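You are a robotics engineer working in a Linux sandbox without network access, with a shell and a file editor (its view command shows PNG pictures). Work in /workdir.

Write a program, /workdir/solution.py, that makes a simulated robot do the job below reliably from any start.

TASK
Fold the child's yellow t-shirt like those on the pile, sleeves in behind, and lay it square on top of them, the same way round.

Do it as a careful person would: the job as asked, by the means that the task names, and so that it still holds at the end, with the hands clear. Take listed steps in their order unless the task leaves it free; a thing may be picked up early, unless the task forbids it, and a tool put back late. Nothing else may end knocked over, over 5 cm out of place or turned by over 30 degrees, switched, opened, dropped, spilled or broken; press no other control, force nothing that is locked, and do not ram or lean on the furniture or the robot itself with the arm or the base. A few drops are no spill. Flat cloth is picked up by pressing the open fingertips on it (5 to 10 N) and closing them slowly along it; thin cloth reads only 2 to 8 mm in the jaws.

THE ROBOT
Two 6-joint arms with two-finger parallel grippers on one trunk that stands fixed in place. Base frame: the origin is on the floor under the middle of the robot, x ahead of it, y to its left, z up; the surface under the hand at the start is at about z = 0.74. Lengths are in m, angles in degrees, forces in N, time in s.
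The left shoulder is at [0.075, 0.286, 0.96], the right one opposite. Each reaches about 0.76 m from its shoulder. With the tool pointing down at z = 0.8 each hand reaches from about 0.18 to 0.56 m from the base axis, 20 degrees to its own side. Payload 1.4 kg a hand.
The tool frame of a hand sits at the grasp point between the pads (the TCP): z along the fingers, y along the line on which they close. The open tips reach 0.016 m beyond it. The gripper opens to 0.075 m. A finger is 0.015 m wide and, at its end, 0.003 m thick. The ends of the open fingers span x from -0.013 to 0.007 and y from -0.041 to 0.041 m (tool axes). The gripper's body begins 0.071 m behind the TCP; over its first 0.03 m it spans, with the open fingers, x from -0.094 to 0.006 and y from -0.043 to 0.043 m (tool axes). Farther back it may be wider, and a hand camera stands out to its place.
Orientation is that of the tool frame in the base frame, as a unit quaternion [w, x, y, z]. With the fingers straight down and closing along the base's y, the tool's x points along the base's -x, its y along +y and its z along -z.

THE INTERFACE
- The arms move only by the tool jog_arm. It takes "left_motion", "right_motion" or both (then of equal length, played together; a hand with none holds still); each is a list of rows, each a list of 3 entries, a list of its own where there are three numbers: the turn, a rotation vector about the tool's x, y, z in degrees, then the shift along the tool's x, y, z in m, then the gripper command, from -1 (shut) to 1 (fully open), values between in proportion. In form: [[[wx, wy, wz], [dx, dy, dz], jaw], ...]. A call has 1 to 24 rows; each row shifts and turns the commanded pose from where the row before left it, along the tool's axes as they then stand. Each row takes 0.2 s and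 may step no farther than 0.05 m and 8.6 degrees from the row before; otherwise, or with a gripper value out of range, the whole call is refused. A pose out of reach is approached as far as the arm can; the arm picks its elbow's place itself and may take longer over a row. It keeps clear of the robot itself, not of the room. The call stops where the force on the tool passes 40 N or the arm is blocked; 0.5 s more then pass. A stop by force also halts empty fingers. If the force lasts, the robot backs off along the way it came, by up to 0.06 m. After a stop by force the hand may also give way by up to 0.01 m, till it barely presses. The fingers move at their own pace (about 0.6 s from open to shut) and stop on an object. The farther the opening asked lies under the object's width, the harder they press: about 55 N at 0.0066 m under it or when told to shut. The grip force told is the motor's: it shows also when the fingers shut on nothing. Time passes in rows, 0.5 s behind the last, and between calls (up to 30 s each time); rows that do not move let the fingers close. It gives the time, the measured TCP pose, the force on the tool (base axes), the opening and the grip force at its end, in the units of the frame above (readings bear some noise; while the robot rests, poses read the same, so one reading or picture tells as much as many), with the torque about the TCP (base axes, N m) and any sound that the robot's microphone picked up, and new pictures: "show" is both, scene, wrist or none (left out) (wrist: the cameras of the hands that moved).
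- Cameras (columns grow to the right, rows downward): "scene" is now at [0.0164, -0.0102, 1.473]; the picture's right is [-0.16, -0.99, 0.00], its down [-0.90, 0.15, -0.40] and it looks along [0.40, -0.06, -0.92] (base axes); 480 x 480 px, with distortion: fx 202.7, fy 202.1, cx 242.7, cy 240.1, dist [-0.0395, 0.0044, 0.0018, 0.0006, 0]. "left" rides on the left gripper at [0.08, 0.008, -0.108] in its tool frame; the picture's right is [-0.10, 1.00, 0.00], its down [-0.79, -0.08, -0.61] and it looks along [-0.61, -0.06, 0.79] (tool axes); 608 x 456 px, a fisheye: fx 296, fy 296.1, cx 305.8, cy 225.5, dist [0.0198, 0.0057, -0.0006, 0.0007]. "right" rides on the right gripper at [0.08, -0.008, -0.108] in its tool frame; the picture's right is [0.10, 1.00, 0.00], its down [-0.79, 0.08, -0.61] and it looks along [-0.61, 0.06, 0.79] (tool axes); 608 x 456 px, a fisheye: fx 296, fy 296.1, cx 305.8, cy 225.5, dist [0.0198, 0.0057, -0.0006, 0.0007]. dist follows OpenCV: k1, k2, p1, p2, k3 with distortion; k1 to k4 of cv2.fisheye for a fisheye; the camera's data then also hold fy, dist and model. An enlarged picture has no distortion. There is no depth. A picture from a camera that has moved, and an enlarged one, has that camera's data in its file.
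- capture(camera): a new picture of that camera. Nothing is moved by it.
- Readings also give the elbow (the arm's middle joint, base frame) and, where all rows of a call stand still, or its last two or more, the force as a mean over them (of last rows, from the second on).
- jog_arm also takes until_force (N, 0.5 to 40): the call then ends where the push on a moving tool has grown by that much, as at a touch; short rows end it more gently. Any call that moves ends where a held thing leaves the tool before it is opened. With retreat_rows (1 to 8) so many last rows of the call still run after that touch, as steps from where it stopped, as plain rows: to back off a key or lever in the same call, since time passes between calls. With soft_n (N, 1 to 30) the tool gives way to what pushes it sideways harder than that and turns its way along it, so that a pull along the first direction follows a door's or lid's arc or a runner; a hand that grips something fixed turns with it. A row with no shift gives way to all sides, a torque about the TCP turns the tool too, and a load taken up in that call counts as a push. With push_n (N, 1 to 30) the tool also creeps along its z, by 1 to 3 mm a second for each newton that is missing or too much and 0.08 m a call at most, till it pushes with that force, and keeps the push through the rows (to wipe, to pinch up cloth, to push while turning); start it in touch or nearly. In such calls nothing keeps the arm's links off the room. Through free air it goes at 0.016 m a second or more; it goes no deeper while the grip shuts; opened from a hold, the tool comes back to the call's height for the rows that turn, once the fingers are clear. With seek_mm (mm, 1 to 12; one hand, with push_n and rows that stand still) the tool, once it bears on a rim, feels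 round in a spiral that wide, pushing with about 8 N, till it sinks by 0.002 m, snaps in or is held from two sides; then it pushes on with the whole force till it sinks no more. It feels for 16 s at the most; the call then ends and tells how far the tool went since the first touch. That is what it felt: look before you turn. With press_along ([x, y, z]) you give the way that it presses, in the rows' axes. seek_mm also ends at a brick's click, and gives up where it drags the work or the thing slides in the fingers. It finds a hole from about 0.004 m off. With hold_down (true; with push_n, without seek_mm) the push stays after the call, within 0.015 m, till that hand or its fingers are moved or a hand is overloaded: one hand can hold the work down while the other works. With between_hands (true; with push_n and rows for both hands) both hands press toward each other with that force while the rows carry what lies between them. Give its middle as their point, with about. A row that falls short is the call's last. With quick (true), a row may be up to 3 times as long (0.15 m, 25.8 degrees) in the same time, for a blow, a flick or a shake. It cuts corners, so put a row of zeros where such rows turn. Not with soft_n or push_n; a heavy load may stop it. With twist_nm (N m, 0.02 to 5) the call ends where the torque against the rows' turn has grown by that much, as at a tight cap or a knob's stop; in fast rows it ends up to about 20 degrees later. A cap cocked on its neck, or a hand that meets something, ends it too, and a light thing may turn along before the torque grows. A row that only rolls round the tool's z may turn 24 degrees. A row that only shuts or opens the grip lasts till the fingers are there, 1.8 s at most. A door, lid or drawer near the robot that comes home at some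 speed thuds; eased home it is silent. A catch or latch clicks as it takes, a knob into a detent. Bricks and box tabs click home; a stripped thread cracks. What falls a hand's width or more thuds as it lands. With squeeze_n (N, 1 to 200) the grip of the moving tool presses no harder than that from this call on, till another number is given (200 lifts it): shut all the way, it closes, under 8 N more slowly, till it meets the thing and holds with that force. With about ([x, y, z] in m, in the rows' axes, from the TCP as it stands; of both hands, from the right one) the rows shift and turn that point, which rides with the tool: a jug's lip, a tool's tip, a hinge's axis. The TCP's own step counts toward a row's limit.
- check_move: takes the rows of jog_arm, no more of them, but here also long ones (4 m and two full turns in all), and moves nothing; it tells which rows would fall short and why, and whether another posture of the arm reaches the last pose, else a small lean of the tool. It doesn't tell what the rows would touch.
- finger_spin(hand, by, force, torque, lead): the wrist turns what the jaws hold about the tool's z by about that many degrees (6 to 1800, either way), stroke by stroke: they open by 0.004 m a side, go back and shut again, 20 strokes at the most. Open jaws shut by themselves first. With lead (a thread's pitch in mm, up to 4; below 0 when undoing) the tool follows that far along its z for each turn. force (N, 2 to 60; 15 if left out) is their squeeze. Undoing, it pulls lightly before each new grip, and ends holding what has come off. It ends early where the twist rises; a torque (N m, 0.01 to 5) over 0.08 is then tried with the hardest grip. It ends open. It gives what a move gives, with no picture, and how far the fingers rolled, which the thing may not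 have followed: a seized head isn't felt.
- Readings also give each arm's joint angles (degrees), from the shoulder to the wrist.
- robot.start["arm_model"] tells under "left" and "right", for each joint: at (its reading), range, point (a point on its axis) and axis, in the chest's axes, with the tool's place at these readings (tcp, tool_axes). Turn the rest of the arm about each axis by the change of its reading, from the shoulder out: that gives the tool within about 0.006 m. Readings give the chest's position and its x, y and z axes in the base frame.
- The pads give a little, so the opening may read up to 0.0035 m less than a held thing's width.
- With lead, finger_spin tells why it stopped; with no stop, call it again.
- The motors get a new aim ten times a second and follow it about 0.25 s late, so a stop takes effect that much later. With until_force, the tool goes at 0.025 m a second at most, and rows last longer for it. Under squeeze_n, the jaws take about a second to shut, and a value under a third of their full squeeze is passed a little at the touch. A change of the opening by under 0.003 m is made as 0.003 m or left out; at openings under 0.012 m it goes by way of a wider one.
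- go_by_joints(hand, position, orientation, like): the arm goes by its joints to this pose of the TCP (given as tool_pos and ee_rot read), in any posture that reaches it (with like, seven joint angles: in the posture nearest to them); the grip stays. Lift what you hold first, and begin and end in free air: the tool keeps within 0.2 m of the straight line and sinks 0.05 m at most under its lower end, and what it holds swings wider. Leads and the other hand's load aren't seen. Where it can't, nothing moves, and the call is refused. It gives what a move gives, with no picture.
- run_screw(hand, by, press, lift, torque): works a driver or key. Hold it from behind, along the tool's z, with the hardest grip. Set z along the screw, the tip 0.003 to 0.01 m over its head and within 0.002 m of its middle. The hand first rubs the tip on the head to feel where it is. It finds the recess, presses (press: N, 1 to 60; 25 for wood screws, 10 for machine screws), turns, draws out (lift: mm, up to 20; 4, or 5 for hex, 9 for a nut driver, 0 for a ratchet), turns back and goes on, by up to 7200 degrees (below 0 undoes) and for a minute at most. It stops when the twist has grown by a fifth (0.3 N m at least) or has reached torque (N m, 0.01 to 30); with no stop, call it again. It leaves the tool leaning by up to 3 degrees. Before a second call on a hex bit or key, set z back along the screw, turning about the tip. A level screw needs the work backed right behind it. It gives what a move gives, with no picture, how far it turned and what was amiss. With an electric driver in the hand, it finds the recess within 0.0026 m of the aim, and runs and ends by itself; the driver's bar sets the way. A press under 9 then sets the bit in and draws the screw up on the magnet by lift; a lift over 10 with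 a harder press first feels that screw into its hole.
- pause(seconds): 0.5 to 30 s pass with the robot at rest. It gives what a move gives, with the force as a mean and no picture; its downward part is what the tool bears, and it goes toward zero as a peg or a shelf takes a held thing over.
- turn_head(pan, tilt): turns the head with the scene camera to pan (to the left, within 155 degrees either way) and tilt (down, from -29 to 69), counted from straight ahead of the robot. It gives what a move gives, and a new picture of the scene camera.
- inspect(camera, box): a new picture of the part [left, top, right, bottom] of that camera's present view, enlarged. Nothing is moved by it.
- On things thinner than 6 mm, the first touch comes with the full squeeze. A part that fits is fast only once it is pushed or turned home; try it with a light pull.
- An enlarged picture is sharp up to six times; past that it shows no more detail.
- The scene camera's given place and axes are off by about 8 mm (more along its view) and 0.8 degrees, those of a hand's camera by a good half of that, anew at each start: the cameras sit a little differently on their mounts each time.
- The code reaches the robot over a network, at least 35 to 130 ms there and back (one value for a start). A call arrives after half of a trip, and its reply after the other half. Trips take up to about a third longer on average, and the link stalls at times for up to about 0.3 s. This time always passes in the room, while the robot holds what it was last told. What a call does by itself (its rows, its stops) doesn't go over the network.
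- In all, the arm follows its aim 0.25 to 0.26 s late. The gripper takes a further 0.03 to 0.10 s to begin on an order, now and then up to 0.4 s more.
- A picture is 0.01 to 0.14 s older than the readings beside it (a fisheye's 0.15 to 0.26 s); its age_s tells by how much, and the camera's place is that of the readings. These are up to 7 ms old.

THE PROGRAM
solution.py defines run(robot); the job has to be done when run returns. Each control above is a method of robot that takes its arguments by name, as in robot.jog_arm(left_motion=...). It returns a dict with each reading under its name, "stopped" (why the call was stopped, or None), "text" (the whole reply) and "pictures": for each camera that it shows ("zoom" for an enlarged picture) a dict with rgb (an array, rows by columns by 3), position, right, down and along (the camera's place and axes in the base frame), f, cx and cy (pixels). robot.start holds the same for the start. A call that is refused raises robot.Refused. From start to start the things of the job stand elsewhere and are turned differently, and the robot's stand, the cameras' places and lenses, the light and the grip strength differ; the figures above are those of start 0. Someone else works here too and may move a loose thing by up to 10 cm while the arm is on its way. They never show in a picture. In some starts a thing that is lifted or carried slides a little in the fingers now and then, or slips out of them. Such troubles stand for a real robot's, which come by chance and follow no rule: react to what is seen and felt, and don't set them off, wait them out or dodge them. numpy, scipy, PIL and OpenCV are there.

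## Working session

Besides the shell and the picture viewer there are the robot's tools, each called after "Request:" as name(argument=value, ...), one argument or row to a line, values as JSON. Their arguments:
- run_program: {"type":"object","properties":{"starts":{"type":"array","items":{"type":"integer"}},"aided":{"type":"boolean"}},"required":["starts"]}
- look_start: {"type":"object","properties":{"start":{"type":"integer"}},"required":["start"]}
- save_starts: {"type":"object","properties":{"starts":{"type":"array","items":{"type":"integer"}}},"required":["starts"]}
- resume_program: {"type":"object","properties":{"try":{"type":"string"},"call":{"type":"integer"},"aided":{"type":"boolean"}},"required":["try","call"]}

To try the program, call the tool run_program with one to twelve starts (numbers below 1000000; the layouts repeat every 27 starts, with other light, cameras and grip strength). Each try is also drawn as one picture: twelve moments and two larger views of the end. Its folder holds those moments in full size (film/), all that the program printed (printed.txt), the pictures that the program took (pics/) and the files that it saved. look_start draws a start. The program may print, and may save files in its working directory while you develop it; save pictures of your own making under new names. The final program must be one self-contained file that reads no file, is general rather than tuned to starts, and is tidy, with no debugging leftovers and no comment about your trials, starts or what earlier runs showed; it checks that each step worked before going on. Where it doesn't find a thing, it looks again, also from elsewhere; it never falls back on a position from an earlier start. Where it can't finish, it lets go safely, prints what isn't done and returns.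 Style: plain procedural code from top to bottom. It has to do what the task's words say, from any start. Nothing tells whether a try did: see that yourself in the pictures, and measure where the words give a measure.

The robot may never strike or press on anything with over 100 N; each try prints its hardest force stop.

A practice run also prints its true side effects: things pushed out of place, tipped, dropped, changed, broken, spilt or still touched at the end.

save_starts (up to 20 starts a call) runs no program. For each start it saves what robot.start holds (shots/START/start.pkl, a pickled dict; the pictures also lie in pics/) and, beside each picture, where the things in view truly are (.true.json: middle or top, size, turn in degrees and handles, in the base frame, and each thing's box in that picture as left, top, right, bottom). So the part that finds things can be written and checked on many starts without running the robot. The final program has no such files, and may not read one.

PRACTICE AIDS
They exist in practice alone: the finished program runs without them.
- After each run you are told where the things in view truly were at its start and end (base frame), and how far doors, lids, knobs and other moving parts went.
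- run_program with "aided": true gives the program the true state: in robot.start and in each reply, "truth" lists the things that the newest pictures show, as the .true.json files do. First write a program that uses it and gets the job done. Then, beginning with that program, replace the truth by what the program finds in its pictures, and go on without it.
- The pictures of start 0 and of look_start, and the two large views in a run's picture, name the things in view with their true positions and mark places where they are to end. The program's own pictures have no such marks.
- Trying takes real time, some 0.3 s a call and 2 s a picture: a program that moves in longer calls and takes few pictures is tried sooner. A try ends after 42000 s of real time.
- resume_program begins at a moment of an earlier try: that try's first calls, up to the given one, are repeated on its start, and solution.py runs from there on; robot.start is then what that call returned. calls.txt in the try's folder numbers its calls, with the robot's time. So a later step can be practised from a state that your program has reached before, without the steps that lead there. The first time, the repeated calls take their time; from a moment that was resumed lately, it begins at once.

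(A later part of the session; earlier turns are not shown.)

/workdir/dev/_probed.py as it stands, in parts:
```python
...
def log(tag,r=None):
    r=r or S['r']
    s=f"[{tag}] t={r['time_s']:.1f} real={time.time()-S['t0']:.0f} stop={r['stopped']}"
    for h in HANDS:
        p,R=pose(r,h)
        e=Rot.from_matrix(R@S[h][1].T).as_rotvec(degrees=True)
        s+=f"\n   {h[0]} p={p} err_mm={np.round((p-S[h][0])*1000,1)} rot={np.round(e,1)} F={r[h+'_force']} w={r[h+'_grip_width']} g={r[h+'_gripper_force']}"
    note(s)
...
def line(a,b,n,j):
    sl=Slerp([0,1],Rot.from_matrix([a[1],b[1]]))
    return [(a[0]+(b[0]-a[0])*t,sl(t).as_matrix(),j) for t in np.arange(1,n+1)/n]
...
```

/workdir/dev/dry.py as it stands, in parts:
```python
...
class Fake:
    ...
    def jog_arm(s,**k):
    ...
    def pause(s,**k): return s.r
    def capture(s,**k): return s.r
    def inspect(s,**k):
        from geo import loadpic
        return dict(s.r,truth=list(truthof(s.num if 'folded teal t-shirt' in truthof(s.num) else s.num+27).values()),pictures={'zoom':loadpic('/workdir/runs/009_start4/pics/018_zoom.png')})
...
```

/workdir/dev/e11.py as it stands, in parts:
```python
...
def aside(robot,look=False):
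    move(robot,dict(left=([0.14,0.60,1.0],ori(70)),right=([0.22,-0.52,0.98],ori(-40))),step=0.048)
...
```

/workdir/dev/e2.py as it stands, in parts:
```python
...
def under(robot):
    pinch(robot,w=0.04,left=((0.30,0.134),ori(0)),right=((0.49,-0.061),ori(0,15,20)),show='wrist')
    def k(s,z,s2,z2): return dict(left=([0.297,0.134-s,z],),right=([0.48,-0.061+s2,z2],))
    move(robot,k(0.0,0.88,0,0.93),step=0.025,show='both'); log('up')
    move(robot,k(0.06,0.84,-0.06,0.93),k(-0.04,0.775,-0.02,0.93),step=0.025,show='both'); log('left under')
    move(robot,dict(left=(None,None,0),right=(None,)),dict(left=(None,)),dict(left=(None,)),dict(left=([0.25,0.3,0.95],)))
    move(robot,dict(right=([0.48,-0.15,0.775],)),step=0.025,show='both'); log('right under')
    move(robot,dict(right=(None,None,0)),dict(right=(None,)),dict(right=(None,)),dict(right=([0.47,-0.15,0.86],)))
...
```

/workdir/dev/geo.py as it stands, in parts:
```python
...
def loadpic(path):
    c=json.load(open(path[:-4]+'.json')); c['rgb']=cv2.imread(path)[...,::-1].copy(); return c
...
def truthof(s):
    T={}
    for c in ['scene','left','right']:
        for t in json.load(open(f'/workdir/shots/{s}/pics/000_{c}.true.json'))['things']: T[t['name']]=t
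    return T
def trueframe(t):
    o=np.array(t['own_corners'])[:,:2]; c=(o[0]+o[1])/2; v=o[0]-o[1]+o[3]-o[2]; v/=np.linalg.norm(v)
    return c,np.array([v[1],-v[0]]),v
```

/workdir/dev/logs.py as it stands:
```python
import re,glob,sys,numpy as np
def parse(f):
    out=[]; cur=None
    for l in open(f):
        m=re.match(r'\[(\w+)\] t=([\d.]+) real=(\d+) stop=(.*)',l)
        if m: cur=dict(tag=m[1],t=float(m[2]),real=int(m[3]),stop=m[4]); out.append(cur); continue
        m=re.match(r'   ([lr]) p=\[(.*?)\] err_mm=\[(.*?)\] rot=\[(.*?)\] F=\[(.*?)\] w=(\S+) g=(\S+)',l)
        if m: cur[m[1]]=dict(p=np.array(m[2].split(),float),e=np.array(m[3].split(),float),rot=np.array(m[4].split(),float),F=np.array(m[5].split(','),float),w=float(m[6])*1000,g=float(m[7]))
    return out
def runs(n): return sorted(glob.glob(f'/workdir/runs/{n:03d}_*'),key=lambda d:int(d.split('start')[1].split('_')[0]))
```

```bash
cd /workdir; cat > dev/main.py <<'E'
"""Fold the yellow t-shirt like those on the pile and lay it on top of them.

1. The shirt is lifted along one side-fold line and laid down crosswise with a
   reversal, which puts both sleeves behind and leaves a strip, face up.
2. The pile stands beyond the left arm's reach, so it is slid in line with the
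   strip, its collar end just below the strip's hem.
3. The strip is taken at its middle and drawn low over its own hem onto the
   pile, which halves it with the collar on top.
4. The pile is slid back to where it stood.

Headings are in degrees from the base's x; a garment's heading runs from its hem
to its collar. A place on the table is a pair (xy, heading).
"""
import cv2
import numpy as np
from scipy.ndimage import map_coordinates
from scipy.optimize import least_squares
from scipy.spatial.transform import Rotation, Slerp

HANDS = ("left", "right")
SIDE = {"left": 1, "right": -1}
UP = np.array([0.0, 0.0, 1.0])
TIP = np.array([-0.003, 0.0, 0.016])  # middle of the fingertips, tool frame
FULL = 0.075                          # widest opening
TABLE = 0.742                         # height of cloth lying flat
PILE_TOP = 0.782
PUSH_HEIGHT = 0.752                   # fingertips level with the pile's lowest shirt
LANE = 85.0                           # heading of the strip
BOTH_LAYERS = 0.0027                  # least opening with front and back in the jaws
EMPTY = 0.0008

# Half of the shirt's pattern: distance from the hem, distance from the middle.
PATTERN = np.array([[0, .1665], [.257, .1665], [.249, .203], [.343, .259], [.408, .150],
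                    [.438, .068], [.452, .054], [.440, .035], [.436, 0]])

# Grid on which pictures are laid out as seen from above.
CELL = 0.002
CORNER = np.array([0.05, -0.86])
GRID = np.stack(np.mgrid[:480, :860], -1) * CELL + CORNER

now = {}  # the latest readings, and the opening last asked of each hand
T = dict(vn=0.100, vf=0.106, uf=0.395, more=0.010, back=0.205, hrev=0.19, gap=0.04, inside=0.008, w=0.05,
         h=0.11, bias=0.0, short=0.014, hend=0.028, prof=None, between=True, level=1.0, push=8)


class Unfinished(Exception):
    """A step of the job could not be done."""


# ---------------------------------------------------------------- geometry

def axes(heading):
    """Unit vectors along a heading and to the left of it."""
    c, s = np.cos(np.radians(heading)), np.sin(np.radians(heading))
    return np.array([c, s]), np.array([-s, c])


def bearing(vector):
    return np.degrees(np.arctan2(vector[1], vector[0]))


def wrap(angle, period=360):
    return (angle + period / 2) % period - period / 2


def at(xy, z):
    return np.array([xy[0], xy[1], z])


def tipped(tilt, toward):
    """Rotation that leans downward fingers by tilt toward a heading."""
    return Rotation.from_rotvec(-np.radians(tilt) * at(axes(toward)[1], 0)).as_matrix()


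def aim(yaw, tilt=0, toward=None):
    """Fingers down, closing across yaw, then leaned (toward yaw unless told)."""
    down = Rotation.from_euler("z", yaw, degrees=True).as_matrix() @ np.diag([-1.0, 1.0, -1.0])
    return tipped(tilt, yaw if toward is None else toward) @ down


def shoulder(hand):
    return np.array([0.06, 0.3 * SIDE[hand], 0.96])


def in_reach(hand, position, turn):
    """Whether the arm gets there with some room left in every joint."""
    upper, fore, cuff = 0.264, 0.252, 0.074
    wrist = position + turn @ [-0.044, 0, -0.166] - shoulder(hand)
    out, across = (at(a, 0) for a in axes(bearing(wrist)))
    fingers = turn[:, 2]
    pitch = np.arctan2(fingers @ out, -fingers[2])
    r, z = wrist @ out - 0.02 - cuff * np.sin(pitch), wrist[2] + cuff * np.cos(pitch)
    span = np.hypot(r, z)
    if not 0.15 < span < 0.508:
        return False
    lift = np.arctan2(r, z) - np.arccos((upper**2 + span**2 - fore**2) / (2 * upper * span))
    elbow = np.pi + 0.24 - np.arccos((upper**2 + fore**2 - span**2) / (2 * upper * fore))
    unrolled = -np.cos(pitch) * out - np.sin(pitch) * UP
    roll = np.arctan2(turn[:, 0] @ np.cross(fingers, unrolled), turn[:, 0] @ unrolled)
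    joints = np.abs([lift, elbow, np.pi - pitch - lift - elbow, np.arcsin(fingers @ across), roll])
    return bool(np.all(np.degrees(joints) < [112, 171, 84, 84, 114]))


def reaching(hand, position, turn, opening, toward=None):
    """The pose, its fingers leaned as little as the arm needs to get there."""
    if toward is None:
        toward = bearing(position - shoulder(hand))
    for tilt in range(75):
        leaned = tipped(tilt, toward) @ turn
        if in_reach(hand, position, leaned):
            return position, leaned, opening
    raise Unfinished(f"the {hand} arm can't reach {np.round(position, 2)}")


def tips_at(hand, point, turn, opening, toward=None):
    """Like reaching, with the middle of the fingertips at the point."""
    turn = reaching(hand, point - turn @ TIP, turn, opening, toward)[1]
    return point - turn @ TIP, turn, opening


# ---------------------------------------------------------------- moving

def pose(hand):
    w, x, y, z = now[hand + "_ee_rot"]
    return np.array(now[hand + "_tool_pos"]), Rotation.from_quat([x, y, z, w]).as_matrix()


def jog(robot, rows, **options):
    """Play rows for one or both hands. False if they were stopped."""
    count = len(next(iter(rows.values())))
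    for first in range(0, count, 24):
        part = {hand + "_motion": rows[hand][first:first + 24] for hand in rows}
        now.update(robot.jog_arm(**part, **options))
        for hand in rows:
            now[hand + "_asked"] = (part[hand + "_motion"][-1][2] + 1) * FULL / 2
        if now["stopped"]:
            return False
    return True


def row(opening, turn=(0, 0, 0), shift=(0, 0, 0)):
    return [[float(a) for a in turn], [float(a) for a in shift], float(2 * opening / FULL - 1)]


def try_move(robot, *keys, step=0.045, **options):
    """Go straight from key to key, each {hand: (position, turn, opening)}. True if it arrived."""
    last = {hand: pose(hand) for hand in keys[0]}
    rows = {hand: [] for hand in keys[0]}
    for key in keys:
        turns = {hand: Rotation.from_matrix(last[hand][1].T @ key[hand][1]) for hand in rows}
        count = 1 + int(max(max(np.linalg.norm(key[hand][0] - last[hand][0]) / step,
                                np.degrees(turns[hand].magnitude()) / 8) for hand in rows))
        for hand in rows:
            position, turn = last[hand]
            bit = turns[hand].as_rotvec() / count
            for _ in range(count):
                rows[hand].append(row(key[hand][2], np.degrees(bit), turn.T @ (key[hand][0] - position) / count))
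                turn = turn @ Rotation.from_rotvec(bit).as_matrix()
            last[hand] = key[hand][:2]
    ran = jog(robot, rows, **options)
    return ran and all(np.linalg.norm(pose(hand)[0] - last[hand][0]) < 0.045 for hand in rows)


def move(robot, *keys, **options):
    if not try_move(robot, *keys, **options):
        raise Unfinished(f"a move ended short ({now['stopped'] or 'no way there'})")


def set_jaws(robot, hands, opening):
    jog(robot, {hand: [row(opening)] * 2 for hand in hands})


def stand_aside(robot):
    """Raise both hands and park them out of the scene camera's view of the table."""
    raised, parked = {}, {}
    for hand in HANDS:
        side, opening = SIDE[hand], now[hand + "_asked"]
        parked[hand] = np.array([0.15, 0.60 * side, 1.0]), aim(70 * side), opening
        position = pose(hand)[0]
        if np.linalg.norm(position - parked[hand][0]) > 0.15:
            xy = np.clip(position[:2] + [0, 0.1 * side], [0.3, -0.58], [0.45, 0.58])
            raised[hand] = reaching(hand, at(xy, 0.95), aim(bearing(xy - shoulder(hand)[:2])), opening)
        else:
            raised[hand] = parked[hand]
    move(robot, raised, parked, step=0.049)


# ---------------------------------------------------------------- seeing

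def lens(camera):
    matrix = [[camera["f"], 0, camera["cx"]], [0, camera.get("fy", camera["f"]), camera["cy"]], [0, 0, 1]]
    basis = np.array([camera["right"], camera["down"], camera["along"]])
    return np.array(matrix, float), np.array(camera.get("dist", np.zeros(5)), float), basis


def pixels_of(camera, points):
    """Where points lie in a scene picture, its slight distortion aside."""
    matrix, _, basis = lens(camera)
    seen = (points - camera["position"]) @ basis.T @ matrix.T
    return seen[..., :2] / np.maximum(seen[..., 2:], 1e-6)


def rays_of(camera, pixels):
    matrix, dist, basis = lens(camera)
    undistort = cv2.fisheye.undistortPoints if camera.get("model") == "fisheye" else cv2.undistortPoints
    flat = undistort(pixels.astype(float).reshape(-1, 1, 2), matrix, dist).reshape(-1, 2)
    rays = np.c_[flat, np.ones(len(flat))] @ basis
    return rays / np.linalg.norm(rays, axis=1, keepdims=True)


def meet(origin, rays, z):
    """Where rays meet the level z."""
    return origin[:2] + rays[:, :2] * ((z - origin[2]) / np.minimum(rays[:, 2:], -1e-3))


def colours(camera):
    """Masks of the picture, by hues taken against that of the red table top."""
    level = np.log(cv2.GaussianBlur(camera["rgb"], (0, 0), 0.8) + 4.0)
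    green, blue = level[..., 1] - level[..., 0], level[..., 2] - level[..., 1]
    lit = level.max(-1) > np.log(35)
    table = lit & (green > -1.0) & (green < -0.48) & (blue > -0.36)
    if table.sum() > 2000:
        green, blue = green - np.median(green[table]), blue - np.median(blue[table])
    else:
        green, blue = green + 0.66, blue + 0.2
    return {"yellow": lit & (green > 0.27) & (green < 0.75) & (blue < -0.39),
            "teal": lit & (green > 0.78) & (blue > -0.05),
            "red": lit & (green < 0.2) & (blue > -0.25)}


def from_above(camera, mask, z):
    """The mask laid on the grid, as if all it shows were at the level z."""
    pixels = pixels_of(camera, np.dstack([GRID, np.full(GRID.shape[:2], z)])).astype(np.float32)
    return cv2.remap(mask.astype(np.float32), pixels, None, cv2.INTER_LINEAR) > 0.5


def largest(mask, hull=False):
    """The largest patch of a mask, without thin strays and with its holes filled."""
    solid = cv2.morphologyEx(mask.astype(np.uint8), cv2.MORPH_OPEN, np.ones((3, 3)))
    outlines = cv2.findContours(solid, cv2.RETR_EXTERNAL, cv2.CHAIN_APPROX_NONE)[0]
    patch = np.zeros_like(solid)
    if outlines:
        outline = max(outlines, key=cv2.contourArea)
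        cv2.drawContours(patch, [cv2.convexHull(outline) if hull else outline], 0, 1, -1)
    return patch > 0


def distances(mask):
    """Distance of each grid cell from the mask's edge, below zero inside."""
    inside, outside = (cv2.distanceTransform(m.astype(np.uint8), cv2.DIST_L2, 0) for m in (mask, ~mask))
    return np.where(mask, 0.5 - inside, outside - 0.5) * CELL


def distance_at(field, xy):
    return map_coordinates(field, ((xy - CORNER) / CELL).T, order=1, mode="nearest")


def shirt_edge_rays(camera):
    """Rays through the places where yellow borders on red."""
    masks = colours(camera)
    yellow = cv2.morphologyEx(masks["yellow"].astype(np.uint8), cv2.MORPH_OPEN, np.ones((5, 5)))
    rim = (yellow > cv2.erode(yellow, np.ones((3, 3)))) & (cv2.dilate(masks["red"].astype(np.uint8), np.ones((7, 7))) > 0)
    pixels = np.argwhere(rim)[:, ::-1]
    if len(pixels) < 100:
        return np.zeros((0, 3))
    rays = rays_of(camera, pixels[::1 + len(pixels) // 700])
    return rays[rays[:, 2] < -0.25]


def pattern_mask(hem, heading):
    outline = hem + np.vstack([PATTERN, PATTERN[-2::-1] * [1, -1]]) @ np.array(axes(heading))
    cells = np.round((outline - CORNER)[:, ::-1] / CELL * 16).astype(np.int32)
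    return cv2.fillPoly(np.zeros(GRID.shape[:2], np.uint8), [cells], 1, shift=4) > 0


def find_shirt(camera):
    """The open shirt, by fitting its pattern to the outline in the picture."""
    masks = colours(camera)
    patch = largest(from_above(camera, masks["yellow"], TABLE))
    if patch.sum() * CELL**2 < 0.1:
        return None
    points = meet(np.array(camera["position"]), shirt_edge_rays(camera), TABLE)
    points = points[np.abs(distance_at(distances(patch), points)) < 0.008]
    anchor = np.array([0.3, 0.0])
    field = distances(pattern_mask(anchor, 0))

    def misfit(place):
        return distance_at(field, anchor + (points - place[:2]) @ np.array(axes(place[2])).T)

    fits = [least_squares(misfit, [*(GRID[patch].mean(0) - PATTERN[:, 0].max() / 2 * axes(heading)[0]), heading],
                          loss="soft_l1", f_scale=0.003, x_scale=[0.01, 0.01, 2]) for heading in range(-60, 61, 30)]
    best = min(fits, key=lambda fit: fit.cost)
    if np.percentile(np.abs(best.fun), 80) > 0.012:
        return None
    hem, heading = best.x[:2], best.x[2]
    motif = patch & from_above(camera, masks["red"], TABLE)
    return {"hem": hem, "heading": heading, "edges": distances(pattern_mask(hem, heading) & ~motif), "top": TABLE}


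def find_strip(camera):
    """The shirt with its sides folded in: its middle line, ends and width."""
    masks, top = colours(camera), TABLE + 0.006
    patch = largest(from_above(camera, masks["yellow"], top))
    points = GRID[patch]
    if len(points) * CELL**2 < 0.05:
        return None
    middle = points.mean(0)
    heading = LANE + wrap(bearing(np.linalg.svd(points - middle, full_matrices=False)[2][0]) - LANE, 180)
    along, across = np.array(axes(heading)) @ (points - middle).T
    stations = np.linspace(along.min() + 0.03, along.max() - 0.06, 9)
    sides = np.array([np.percentile(across[np.abs(along - s) < 0.01], [1, 99]) for s in stations])
    slope, offset = np.polyfit(stations, sides.mean(1), 1)
    middle, heading = middle + offset * axes(heading)[1], heading + np.degrees(slope)
    along = (points - middle) @ axes(heading)[0]
    hem, length = middle + np.percentile(along, 1) * axes(heading)[0], np.ptp(np.percentile(along, [1, 99.9]))
    motif = patch & from_above(camera, masks["red"], top)
    return {"hem": hem, "heading": heading, "length": length, "widths": np.ptp(sides, axis=1),
            "points": points, "edges": distances(patch & ~motif), "top": top}


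def footprint(camera, mask, top):
    """Place and size of a folded shirt. The red motif lies at its folded end."""
    mask = mask & largest(colours(camera)["red"], hull=True)
    cloth = from_above(camera, mask, top)
    patch = largest(cloth, hull=True) & largest(from_above(camera, mask, top - 0.014), hull=True)
    points = GRID[patch]
    if not 0.03 < len(points) * CELL**2 < 0.075:
        return None
    angle = cv2.minAreaRect((points * 1000).astype(np.float32))[2]
    to_collar = bearing(GRID[patch & cloth].mean(0) - points.mean(0))
    heading = wrap(to_collar + wrap(angle - to_collar, 90))
    frame = np.array(axes(heading))
    low, high = np.percentile(points @ frame.T, [0.5, 99.5], axis=0)
    length, width = high - low + CELL
    return {"middle": (low + high) / 2 @ frame, "heading": heading, "length": length, "width": width}


def find_pile(camera):
    return footprint(camera, colours(camera)["teal"], PILE_TOP)


def find_loaded_pile(camera):
    masks = colours(camera)
    cloth = cv2.morphologyEx((masks["teal"] | masks["yellow"]).astype(np.uint8), cv2.MORPH_CLOSE, np.ones((7, 7)))
    return footprint(camera, cloth > 0, PILE_TOP + 0.008)


def look(robot, middle=(0.45, -0.1), radius=0.72):
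    """An enlarged scene picture of a stretch of the table."""
    corners = [at(np.add(middle, (dx, dy)), TABLE) for dx in (-0.3, 0.3) for dy in (-radius, radius)]
    pixels = pixels_of(now["scene"], np.array(corners))
    half = min(np.ptp(pixels, axis=0).max() / 2, 239)
    centre = np.clip((pixels.min(0) + pixels.max(0)) / 2, half, 479 - half)
    box = [int(a) for a in (*(centre - half), *(centre + half))]
    return robot.inspect(camera="scene", box=box)["pictures"]["zoom"]


def turn_head(robot, pan, tilt):
    now.update(robot.turn_head(pan=pan, tilt=tilt))
    now["scene"] = now["pictures"]["scene"]


def search(robot, finder, name, *near):
    """Look where the thing should be, then over the whole table from three sides."""
    found = finder(look(robot, *near))
    if found is None:
        for pan, tilt in ((-25, 52), (25, 52), (0, 60)):
            turn_head(robot, pan, tilt)
            found = finder(look(robot)) or found
    if found is None:
        raise Unfinished(f"the {name} can't be made out")
    return found


def hand_error(robot, hand, garment):
    """How far the hand truly lies from its reading (shift, turn), judged by the garment's
    edges in its own camera. None if they aren't where the scene camera saw them."""
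    camera = robot.capture(camera=hand)["pictures"][hand]
    tool, origin, rays = pose(hand)[0], np.array(camera["position"]), shirt_edge_rays(camera)

    def misfit(error, rays):
        turn = Rotation.from_rotvec(error[3:])
        eye, turned = tool + error[:3] + turn.apply(origin - tool), turn.apply(rays)
        gaps = [distance_at(garment["edges"], meet(eye, turned, z)) for z in (TABLE, garment["top"])]
        return np.minimum(*gaps) * np.abs(rays[:, 2])**1.5 * 1000

    error, prior = np.zeros(6), np.array([200, 200, 300, 40, 40, 40])
    for gate, scale in ((30, 4), (10, 1.5), (4, 1)):
        near = rays[np.abs(misfit(error, rays)) < gate] if len(rays) else rays
        if len(near) < 80:
            return None
        error = least_squares(lambda e: np.r_[misfit(e, near), e * prior], error,
                              loss="soft_l1", f_scale=scale, x_scale=1 / prior).x
    now["fit"] = hand, error, len(near) / len(rays), np.median(np.abs(misfit(error, near)))
    if len(near) < 0.5 * len(rays) or np.linalg.norm(error[:3]) > 0.045 or np.linalg.norm(error[3:]) > 0.2:
        return None
    return error[:3], Rotation.from_rotvec(error[3:]).as_matrix()


# ---------------------------------------------------------------- cloth

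def pinch(robot, hand, xy, turn, opening, error, least):
    """Press the open fingertips on the cloth and close them, till enough of it is held."""
    shift, skew = error
    closing = turn[:, 1]
    roll = -T['level'] * np.degrees(np.arcsin((skew @ closing)[2]))
    for attempt in range(4):
        level = tipped(np.clip(roll, -8, 8), bearing(closing)) @ turn
        low, high = (at(xy, TABLE + above) - shift - level @ TIP for above in (0.009, 0.03))
        move(robot, {hand: (high, level, opening)})
        move(robot, {hand: (low, level, opening)})
        before, actual = pose(hand)
        rows = [row(w) for w in [opening] * 3 + list(np.linspace(opening, 0, 4))]
        jog(robot, {hand: rows}, push_n=T['push'] + min(attempt, 2), press_along=(-actual[2]).tolist())
        if now[hand + "_grip_width"] >= (least if attempt < 3 else EMPTY):
            return
        # The hand is drawn toward the finger that bears harder: raise that one.
        roll += np.clip((pose(hand)[0] - before) @ closing * 500, -4, 4)
        set_jaws(robot, [hand], opening)
        opening = min(opening + 0.008, FULL)
    raise Unfinished(f"the {hand} hand gets no hold of the cloth")


def take(robot, garment, spots, opening, least):
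    """Take hold at spots {hand: (xy, turn)}. Gives each hand's error, or None if the garment has moved."""
    between = {hand: reaching(hand, at(shoulder(hand)[:2] + 0.6 * (xy - shoulder(hand)[:2]) + [0.1, 0], 0.95),
                              aim(bearing(xy - shoulder(hand)[:2])), opening) for hand, (xy, _) in spots.items()}
    move(robot, between, {hand: tips_at(hand, at(xy, TABLE + 0.09), turn, opening) for hand, (xy, turn) in spots.items()})
    now.update(robot.pause(seconds=0.5))
    errors = {hand: hand_error(robot, hand, garment) for hand in HANDS}
    if any(error is None for error in errors.values()):
        return None
    for hand, (xy, turn) in spots.items():
        pinch(robot, hand, xy, turn, opening, errors[hand], least)
    return {hand: errors[hand][0] for hand in HANDS}


def carry_cloth(robot, *keys, step, **options):
    move(robot, *keys, step=step, **options)
    if min(now[hand + "_grip_width"] for hand in HANDS) < EMPTY:
        raise Unfinished("the shirt slipped out of the fingers")


def fold_sleeves(robot):
    """Lift the shirt by its left fold line and lay it crosswise as a strip, sleeves behind."""
    for _ in range(3):
        shirt = search(robot, find_shirt, "open yellow shirt")
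        heading, (along, across) = shirt["heading"], axes(shirt["heading"])
        near = shirt["hem"] + 0.035 * along + T['vn'] * across
        far = shirt["hem"] + T['uf'] * along + T['vf'] * across
        yaw = heading - (12 if near[1] > 0.05 else 0)  # keeps the wrists apart
        spots = {"left": (far, reaching("left", at(far, TABLE + 0.01), aim(yaw, 33), 0, yaw)[1]),
                 "right": (near, reaching("right", at(near, TABLE + 0.01), aim(yaw), 0, yaw)[1])}
        errors = take(robot, shirt, spots, 0.05, BOTH_LAYERS)
        if errors:
            break
        stand_aside(robot)
    else:
        raise Unfinished("the shirt isn't where it was seen")

    start = pose("right")[0][:2]
    span = np.linalg.norm(pose("left")[0][:2] - start) + 0.004
    lane, lane_left = axes(LANE)
    end = np.array([max(0.375, shirt["hem"][0] + 0.075), 0.035]) + 0.035 * lane + 0.095 * lane_left

    def hold(xy, heading, height, tilt=20, extra=0.0, opening=0.0):
        along, across = axes(heading)
        return {"right": reaching("right", at(xy, TABLE + height), aim(heading), opening),
                "left": reaching("left", at(xy + span * along - extra * across, TABLE + height + extra),
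                                 aim(heading, tilt), opening)}

    def over_lane(out, height, extra=0.0, opening=0.0):
        return hold(end - out * lane_left, LANE, height, extra=extra, opening=opening)

    top, turning, out, extra = 0.37, T['hrev'], T['back'], T['more']
    carry_cloth(robot, hold(start - 0.05 * across, heading, 0.09, 33),
                hold(np.array([max(start[0], 0.25), start[1] / 2 - 0.06]), heading + 5, 0.2, 33),
                hold(np.array([0.26, -0.08]), 20, 0.31, 33), hold(np.array([0.27, -0.10]), 45, 0.36, 30),
                hold(np.array([0.30, -0.04]), 70, top, 25), over_lane(0, top, extra / 2), step=0.035)
    # Going out lays down the lower sleeve; coming back covers it and turns the other one under.
    carry_cloth(robot, *[over_lane(out * s, top + (turning - top) * s, extra) for s in (1 / 3, 2 / 3, 1)], step=0.033)
    carry_cloth(robot, *[over_lane(out + (0.02 - out) * s, turning + (0.035 - turning) * s, extra * (1 - s))
                         for s in (1 / 3, 2 / 3, 1)], over_lane(0, 0.028), step=0.03)
    set_jaws(robot, HANDS, 0.03)
    move(robot, over_lane(-0.02, 0.045, opening=0.03), over_lane(-0.025, 0.12, opening=0.03))
    stand_aside(robot)


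def look_at_strip(robot):
    return search(robot, find_strip, "shirt with its sleeves folded in", (0.4, 0.2), 0.36)


def fold_onto_pile(robot, pile):
    """Take the strip by both edges at its middle and draw it over its hem onto the pile."""
    for _ in range(3):
        strip = look_at_strip(robot)
        heading, (along, across) = strip["heading"], axes(strip["heading"])
        middle = strip["hem"] + (strip["length"] / 2 + T['bias']) * along
        band = strip["points"][np.abs((strip["points"] - middle) @ along) < 0.012] - middle
        low, high = np.percentile(band @ across, [1, 99])
        grips = {"left": middle + (low + T['inside']) * across, "right": middle + (high - T['inside']) * across}
        yaws = {"left": heading - 180, "right": heading}
        spots = {hand: (xy, reaching(hand, at(xy, TABLE + 0.01), aim(yaws[hand], 25), 0, yaws[hand])[1])
                 for hand, xy in grips.items()}
        errors = take(robot, strip, spots, T['w'], BOTH_LAYERS)
        if errors:
            break
        stand_aside(robot)
    else:
        raise Unfinished("the strip isn't where it was seen")

    held = {hand: (pose(hand)[0] + pose(hand)[1] @ TIP + errors[hand])[:2] for hand in HANDS}
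    half = abs((held["right"] - held["left"]) @ across) / 2 + 0.004
    start = (held["left"] + held["right"]) / 2
    end = pile["middle"] - (pile["length"] / 2 - T['short']) * axes(pile["heading"])[0]
    way = np.linalg.norm(end - start)

    def hold(gone, height, apart=0.0, opening=0.0):
        share = gone / way
        towards = heading + (pile["heading"] - heading) * share
        key = {}
        for hand in HANDS:
            xy = start + (end - start) * share - SIDE[hand] * (half + apart) * axes(towards)[1]
            yaw = yaws[hand] + towards - heading
            key[hand] = tips_at(hand, at(xy, TABLE + height) - errors[hand], aim(yaw, 25), opening, yaw)
        return key

    h = T['h']; down = PILE_TOP - TABLE + T['hend'] - 0.012
    prof = T['prof'] or [(h * 0.6, h * 0.8), (h * 1.1, h), (0.26, h), (-0.10, h), (-0.03, max(0.08, h * 0.7))]
    keys = [hold(s if s > 0 else way + s, z - 0.012) for s, z in prof]
    carry_cloth(robot, *keys[:3], step=0.025, show="wrist")
    carry_cloth(robot, *keys[3:], hold(way, down), step=0.025, show="wrist")
    set_jaws(robot, HANDS, 0.03)
    move(robot, hold(way, down + 0.012, 0.015, 0.03), hold(way, down + 0.08, 0.025, 0.03))
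    stand_aside(robot)


# ---------------------------------------------------------------- the pile

def route(middle, heading, way, wanted, arrived):
    """Places that the pile passes when pushed on its side (way: 1 to its left, -1 to its
    right) while it is steered gently toward the heading wanted."""
    places = [(middle, heading)]
    while not arrived(middle, heading) and len(places) < 45:
        heading += np.clip(wanted(middle) - heading, -2.3, 2.3)
        middle = middle + 0.01 * way * axes(heading)[1]
        places.append((middle, heading))
    return places


def route_in(middle, heading):
    """From a place on the right to where both hands reach the pile."""
    return route(middle, heading, 1, lambda xy: np.clip((xy[0] - 0.41) * 200, -20, 25), lambda xy, _: xy[1] > -0.255)


def route_to(middle, heading, goal):
    way = np.sign((goal - middle) @ axes(heading)[1])
    beyond = goal + 0.04 * (goal - middle) / np.linalg.norm(goal - middle)
    return way, route(middle, heading, way, lambda xy: heading + wrap(bearing(beyond - xy) - 90 * way - heading),
                      lambda xy, towards: way * (goal - xy) @ axes(towards)[1] < 0.005)


def push_pile(robot, size, way, places):
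    """Slide the pile along places with the flat side of the right hand's fingers."""
    def behind(place, gap, above=0.0):
        middle, heading = place
        point = at(middle - way * (size["width"] / 2 + 0.008 + gap) * axes(heading)[1], PUSH_HEIGHT + above)
        position, turn, _ = tips_at("right", point, aim(heading - 90 * way, -10), 0, heading)
        # The fingers spread only as far as both tips stay on the lowest shirt.
        return {"right": (position, turn, min(FULL, 0.008 / max(abs(turn[2, 1]), 0.01)))}

    first = behind(places[0], 0.04, 0.10)
    xy = np.clip(first["right"][0][:2], [0.3, -0.55], [0.42, 0])
    move(robot, {"right": reaching("right", at(xy, 0.94), aim(-20 - 30 * way), FULL)}, first)
    if try_move(robot, behind(places[0], 0.04, 0.02), behind(places[0], 0.025, 0.012), until_force=12):
        move(robot, behind(places[0], 0, 0.002))
        for i in range(0, len(places) - 1, 8):
            part = places[i:i + 9]
            try_move(robot, *[behind(place, 0) for place in part[2:-1:2] + part[-1:]], step=0.025)
        move(robot, behind(places[-1], 0.03, 0.008), behind(places[-1], 0.035, 0.11))
    else:
        move(robot, first)
    stand_aside(robot)


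def carry_pile(robot, size, pile, goal, goal_heading):
    """Slide and turn the pile between the shut fingertips of both hands."""
    middle, heading = pile["middle"], pile["heading"]
    by_ends = heading + goal_heading > 100
    half = size["length" if by_ends else "width"] / 2 + 0.003
    nearer = 0 if by_ends else np.clip(max(middle[0], goal[0]) - 0.42, 0, 0.07)

    def clamp(share, gap, above=0.0):
        yaw = heading + (goal_heading - heading) * share - 90 * by_ends
        along, across = axes(yaw)
        centre = middle + (goal - middle) * share - nearer * along
        return {hand: tips_at(hand, at(centre + SIDE[hand] * (half + gap) * across, PUSH_HEIGHT + above),
                              aim(yaw, 33, yaw - 90 * SIDE[hand]), 0, yaw) for hand in HANDS}

    first = clamp(0, 0.05, 0.115)
    move(robot, {hand: reaching(hand, np.array([0.33, 0.25 * SIDE[hand] + middle[1] * 0.7, 0.95]), aim(0), 0)
                 for hand in HANDS}, first, step=0.049)
    if try_move(robot, clamp(0, 0.04, 0.05), clamp(0, 0.035, 0.015), clamp(0, 0.02, 0.008), step=0.03):
        count = 1 + int(max(abs(goal_heading - heading) / 8, np.linalg.norm(goal - middle) / 0.03))
        if T['between']:
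            move(robot, clamp(0, 0, 0.001))
            try_move(robot, *[clamp((i + 1) / count, 0, 0.001) for i in range(count)], step=0.03, push_n=4, between_hands=True)
        else:
            try_move(robot, *[clamp(i / count, -0.016, 0.002) for i in range(count + 1)], step=0.03)
        move(robot, clamp(1, 0.02, 0.006), clamp(1, 0.035, 0.03), clamp(1, 0.04, 0.115))
    else:
        move(robot, first)
    stand_aside(robot)


def off_by(pile, goal, goal_heading):
    """The pile's distance from a place, along and across it, and in heading."""
    return np.abs([*(np.array(axes(goal_heading)) @ (pile["middle"] - goal)), wrap(pile["heading"] - goal_heading)])


def bring_pile(robot, home, goal, goal_heading):
    """Bring the pile into the strip's line. Gives where it then lies."""
    pile = home
    for _ in range(8):
        middle, heading = pile["middle"], pile["heading"]
        if np.all(off_by(pile, goal, goal_heading) < [0.02, 0.008, 4]):
            return pile
        if middle[1] < -0.29:
            push_pile(robot, home, 1, route_in(middle, heading))
        elif middle[0] > 0.46 and heading < 40:
            carry_pile(robot, home, pile, np.array([0.42, middle[1] + 0.04]), heading)
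        elif heading < 40:
            carry_pile(robot, home, pile, np.array([0.385, -0.16]), 58)
        else:
            carry_pile(robot, home, pile, goal, goal_heading + 0.1 * (goal_heading - heading))
        pile = search(robot, find_pile, "pile", (0.42, -0.22), 0.36)
    raise Unfinished("the pile doesn't come into line with the shirt")


def return_pile(robot, home, finder):
    """Slide the pile back to where it stood, the same way round."""
    handover, handover_heading = route_in(home["middle"], home["heading"])[-1]
    for _ in range(8):
        pile = search(robot, finder, "pile", (0.42, -0.35), 0.45)
        middle, heading = pile["middle"], pile["heading"]
        off = off_by(pile, home["middle"], home["heading"])
        if np.hypot(*off[:2]) < 0.025 and off[2] < 18:
            return
        if heading > 62:
            carry_pile(robot, home, pile, np.array([0.385, -0.16]), 43)
        elif middle[1] > -0.29 and np.any(off_by(pile, handover, handover_heading) > [0.02, 0.05, 10]):
            goal = handover if heading < 35 else np.minimum(handover, [0.43, 0])
            carry_pile(robot, home, pile, goal, handover_heading + 0.1 * (handover_heading - heading))
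        elif off[1] > 0.015:
            push_pile(robot, home, *route_to(middle, heading, home["middle"]))
        elif np.hypot(*off[:2]) < 0.04 and off[2] < 25:
            return
        else:
            push_pile(robot, home, 1, route_in(middle, heading))
    raise Unfinished("the pile isn't back in its place")


# ---------------------------------------------------------------- the job

def run(robot):
    now.update(robot.start, left_asked=FULL, right_asked=FULL)
    turn_head(robot, 0, 60)
    stand_aside(robot)
    fold_sleeves(robot)
    strip = look_at_strip(robot)
    home = search(robot, find_pile, "pile", (0.42, -0.45), 0.36)
    goal = strip["hem"] - (T['gap'] + home["length"] / 2) * axes(strip["heading"])[0]
    pile = bring_pile(robot, home, goal, strip["heading"])
    fold_onto_pile(robot, pile)
    return_pile(robot, home, find_loaded_pile)
E
cat > dev/an_perc.py <<'E'
import sys,glob,re,time; sys.path.insert(0,'/workdir/dev')
import main as M, numpy as np
from geo import loadpic,truthof,trueframe
from logs import runs
np.set_printoptions(precision=3,suppress=True,linewidth=170)
for d in runs(19):
    s=int(d.split('start')[1]); z=sorted(glob.glob(d+'/pics/*zoom.png')); t0=time.time()
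    c,u,v=trueframe(truthof(s)['yellow t-shirt']); sh=M.find_shirt(loadpic(z[0])); t1=time.time()
    st=M.find_strip(loadpic(z[1])); P=[re.findall(r'PILE \[(.*?), (.*?), .*?\] (\S+)',l)[0] for l in open(d+'/log.txt') if l.startswith('PILE')]
    out=''
    for f,p in zip(z[2:4],P):
        r=M.find_pile(loadpic(f)); p=np.array(p,float); out+=f" {((r['middle']-p[:2])*1000).round()} {r['heading']-p[2]:.1f} {r['length']:.3f} {r['width']:.3f}" if r else ' none'
    r=M.find_pile(loadpic(z[-1]))
    print(s,((sh['hem']-c)*1000).round(),round(sh['heading']-M.bearing(u),1),f'{t1-t0:.1f}s','|',round(st['heading'],1),round(st['length'],3),st['widths'][[0,4,8]],'|',out,'| end',r['middle'],round(r['heading']))
E
python3 dev/an_perc.py
```

```text
0 [ -6. -10.] 0.7 0.1s | 84.5 0.41 [0.182 0.202 0.189] |  [-2.  2.] 0.1 0.205 0.167 [-2. -4.] 1.7 0.206 0.170 | end [ 0.37  -0.111] 87
1 [-0. 13.] 0.4 0.1s | 82.5 0.429 [0.148 0.2   0.186] |  [-2. 14.] 1.6 0.209 0.172 [-3. 14.] 0.6 0.209 0.174 | end [ 0.379 -0.126] 50
3 [ 4. -1.] 0.1 0.1s | 92.7 0.42 [0.203 0.225 0.225] |  [1. 3.] 0.6 0.209 0.170 [-0.  1.] -0.2 0.207 0.173 | end [ 0.382 -0.164] 45
4 [ -3. -10.] -1.2 0.1s | 83.4 0.43 [0.226 0.224 0.2  ] |  [-14. -13.] -0.6 0.208 0.175 [-10. -15.] 0.0 0.210 0.175 | end [ 0.388 -0.169] 49
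5 [-5.  1.] -0.1 0.1s | 85.7 0.421 [0.181 0.199 0.199] |  [-4. -1.] 1.6 0.213 0.171 [-6.  1.] 1.8 0.210 0.173 | end [ 0.371 -0.146] 51
6 [-10.  -1.] -0.1 0.1s | 84.0 0.417 [0.187 0.186 0.168] |  [-17.  15.] -0.3 0.203 0.167 [-15.   7.] 0.5 0.205 0.169 | end [ 0.37  -0.154] 47
8 [-10.  -9.] -0.0 0.1s | 87.0 0.405 [0.182 0.184 0.166] |  [-9. -5.] 1.1 0.211 0.171 [-11.  -5.] -0.1 0.206 0.174 | end [ 0.391 -0.149] 45
9 [ 0. -4.] 0.3 0.1s | 86.8 0.426 [0.188 0.203 0.2  ] |  [-1. -3.] 1.0 0.208 0.172 [-2. -3.] 0.8 0.211 0.174 | end [ 0.376 -0.16 ] 53
12 [-8.  2.] -0.3 0.1s | 85.2 0.438 [0.145 0.196 0.189] |  [-9. 10.] -0.0 0.205 0.170 [-11.   5.] 0.7 0.209 0.172 | end [ 0.379 -0.159] 50
14 [ -6. -11.] -0.4 0.1s | 81.6 0.416 [0.174 0.179 0.176] |  [-10. -12.] 0.6 0.208 0.173 [ -9. -12.] 1.3 0.210 0.175 | end [ 0.378 -0.152] 50
21 [7. 4.] -0.5 0.1s | 90.3 0.44 [0.156 0.213 0.142] |  [3. 0.] 0.6 0.211 0.173 [4. 3.] 0.7 0.211 0.178 | end [ 0.41  -0.141] 36
24 [ 13. -14.] -0.1 0.1s | 84.5 0.433 [0.188 0.192 0.184] |  [  5. -22.] 0.5 0.214 0.179 [  6. -19.] 1.0 0.216 0.179 | end [ 0.398 -0.175] 56
```

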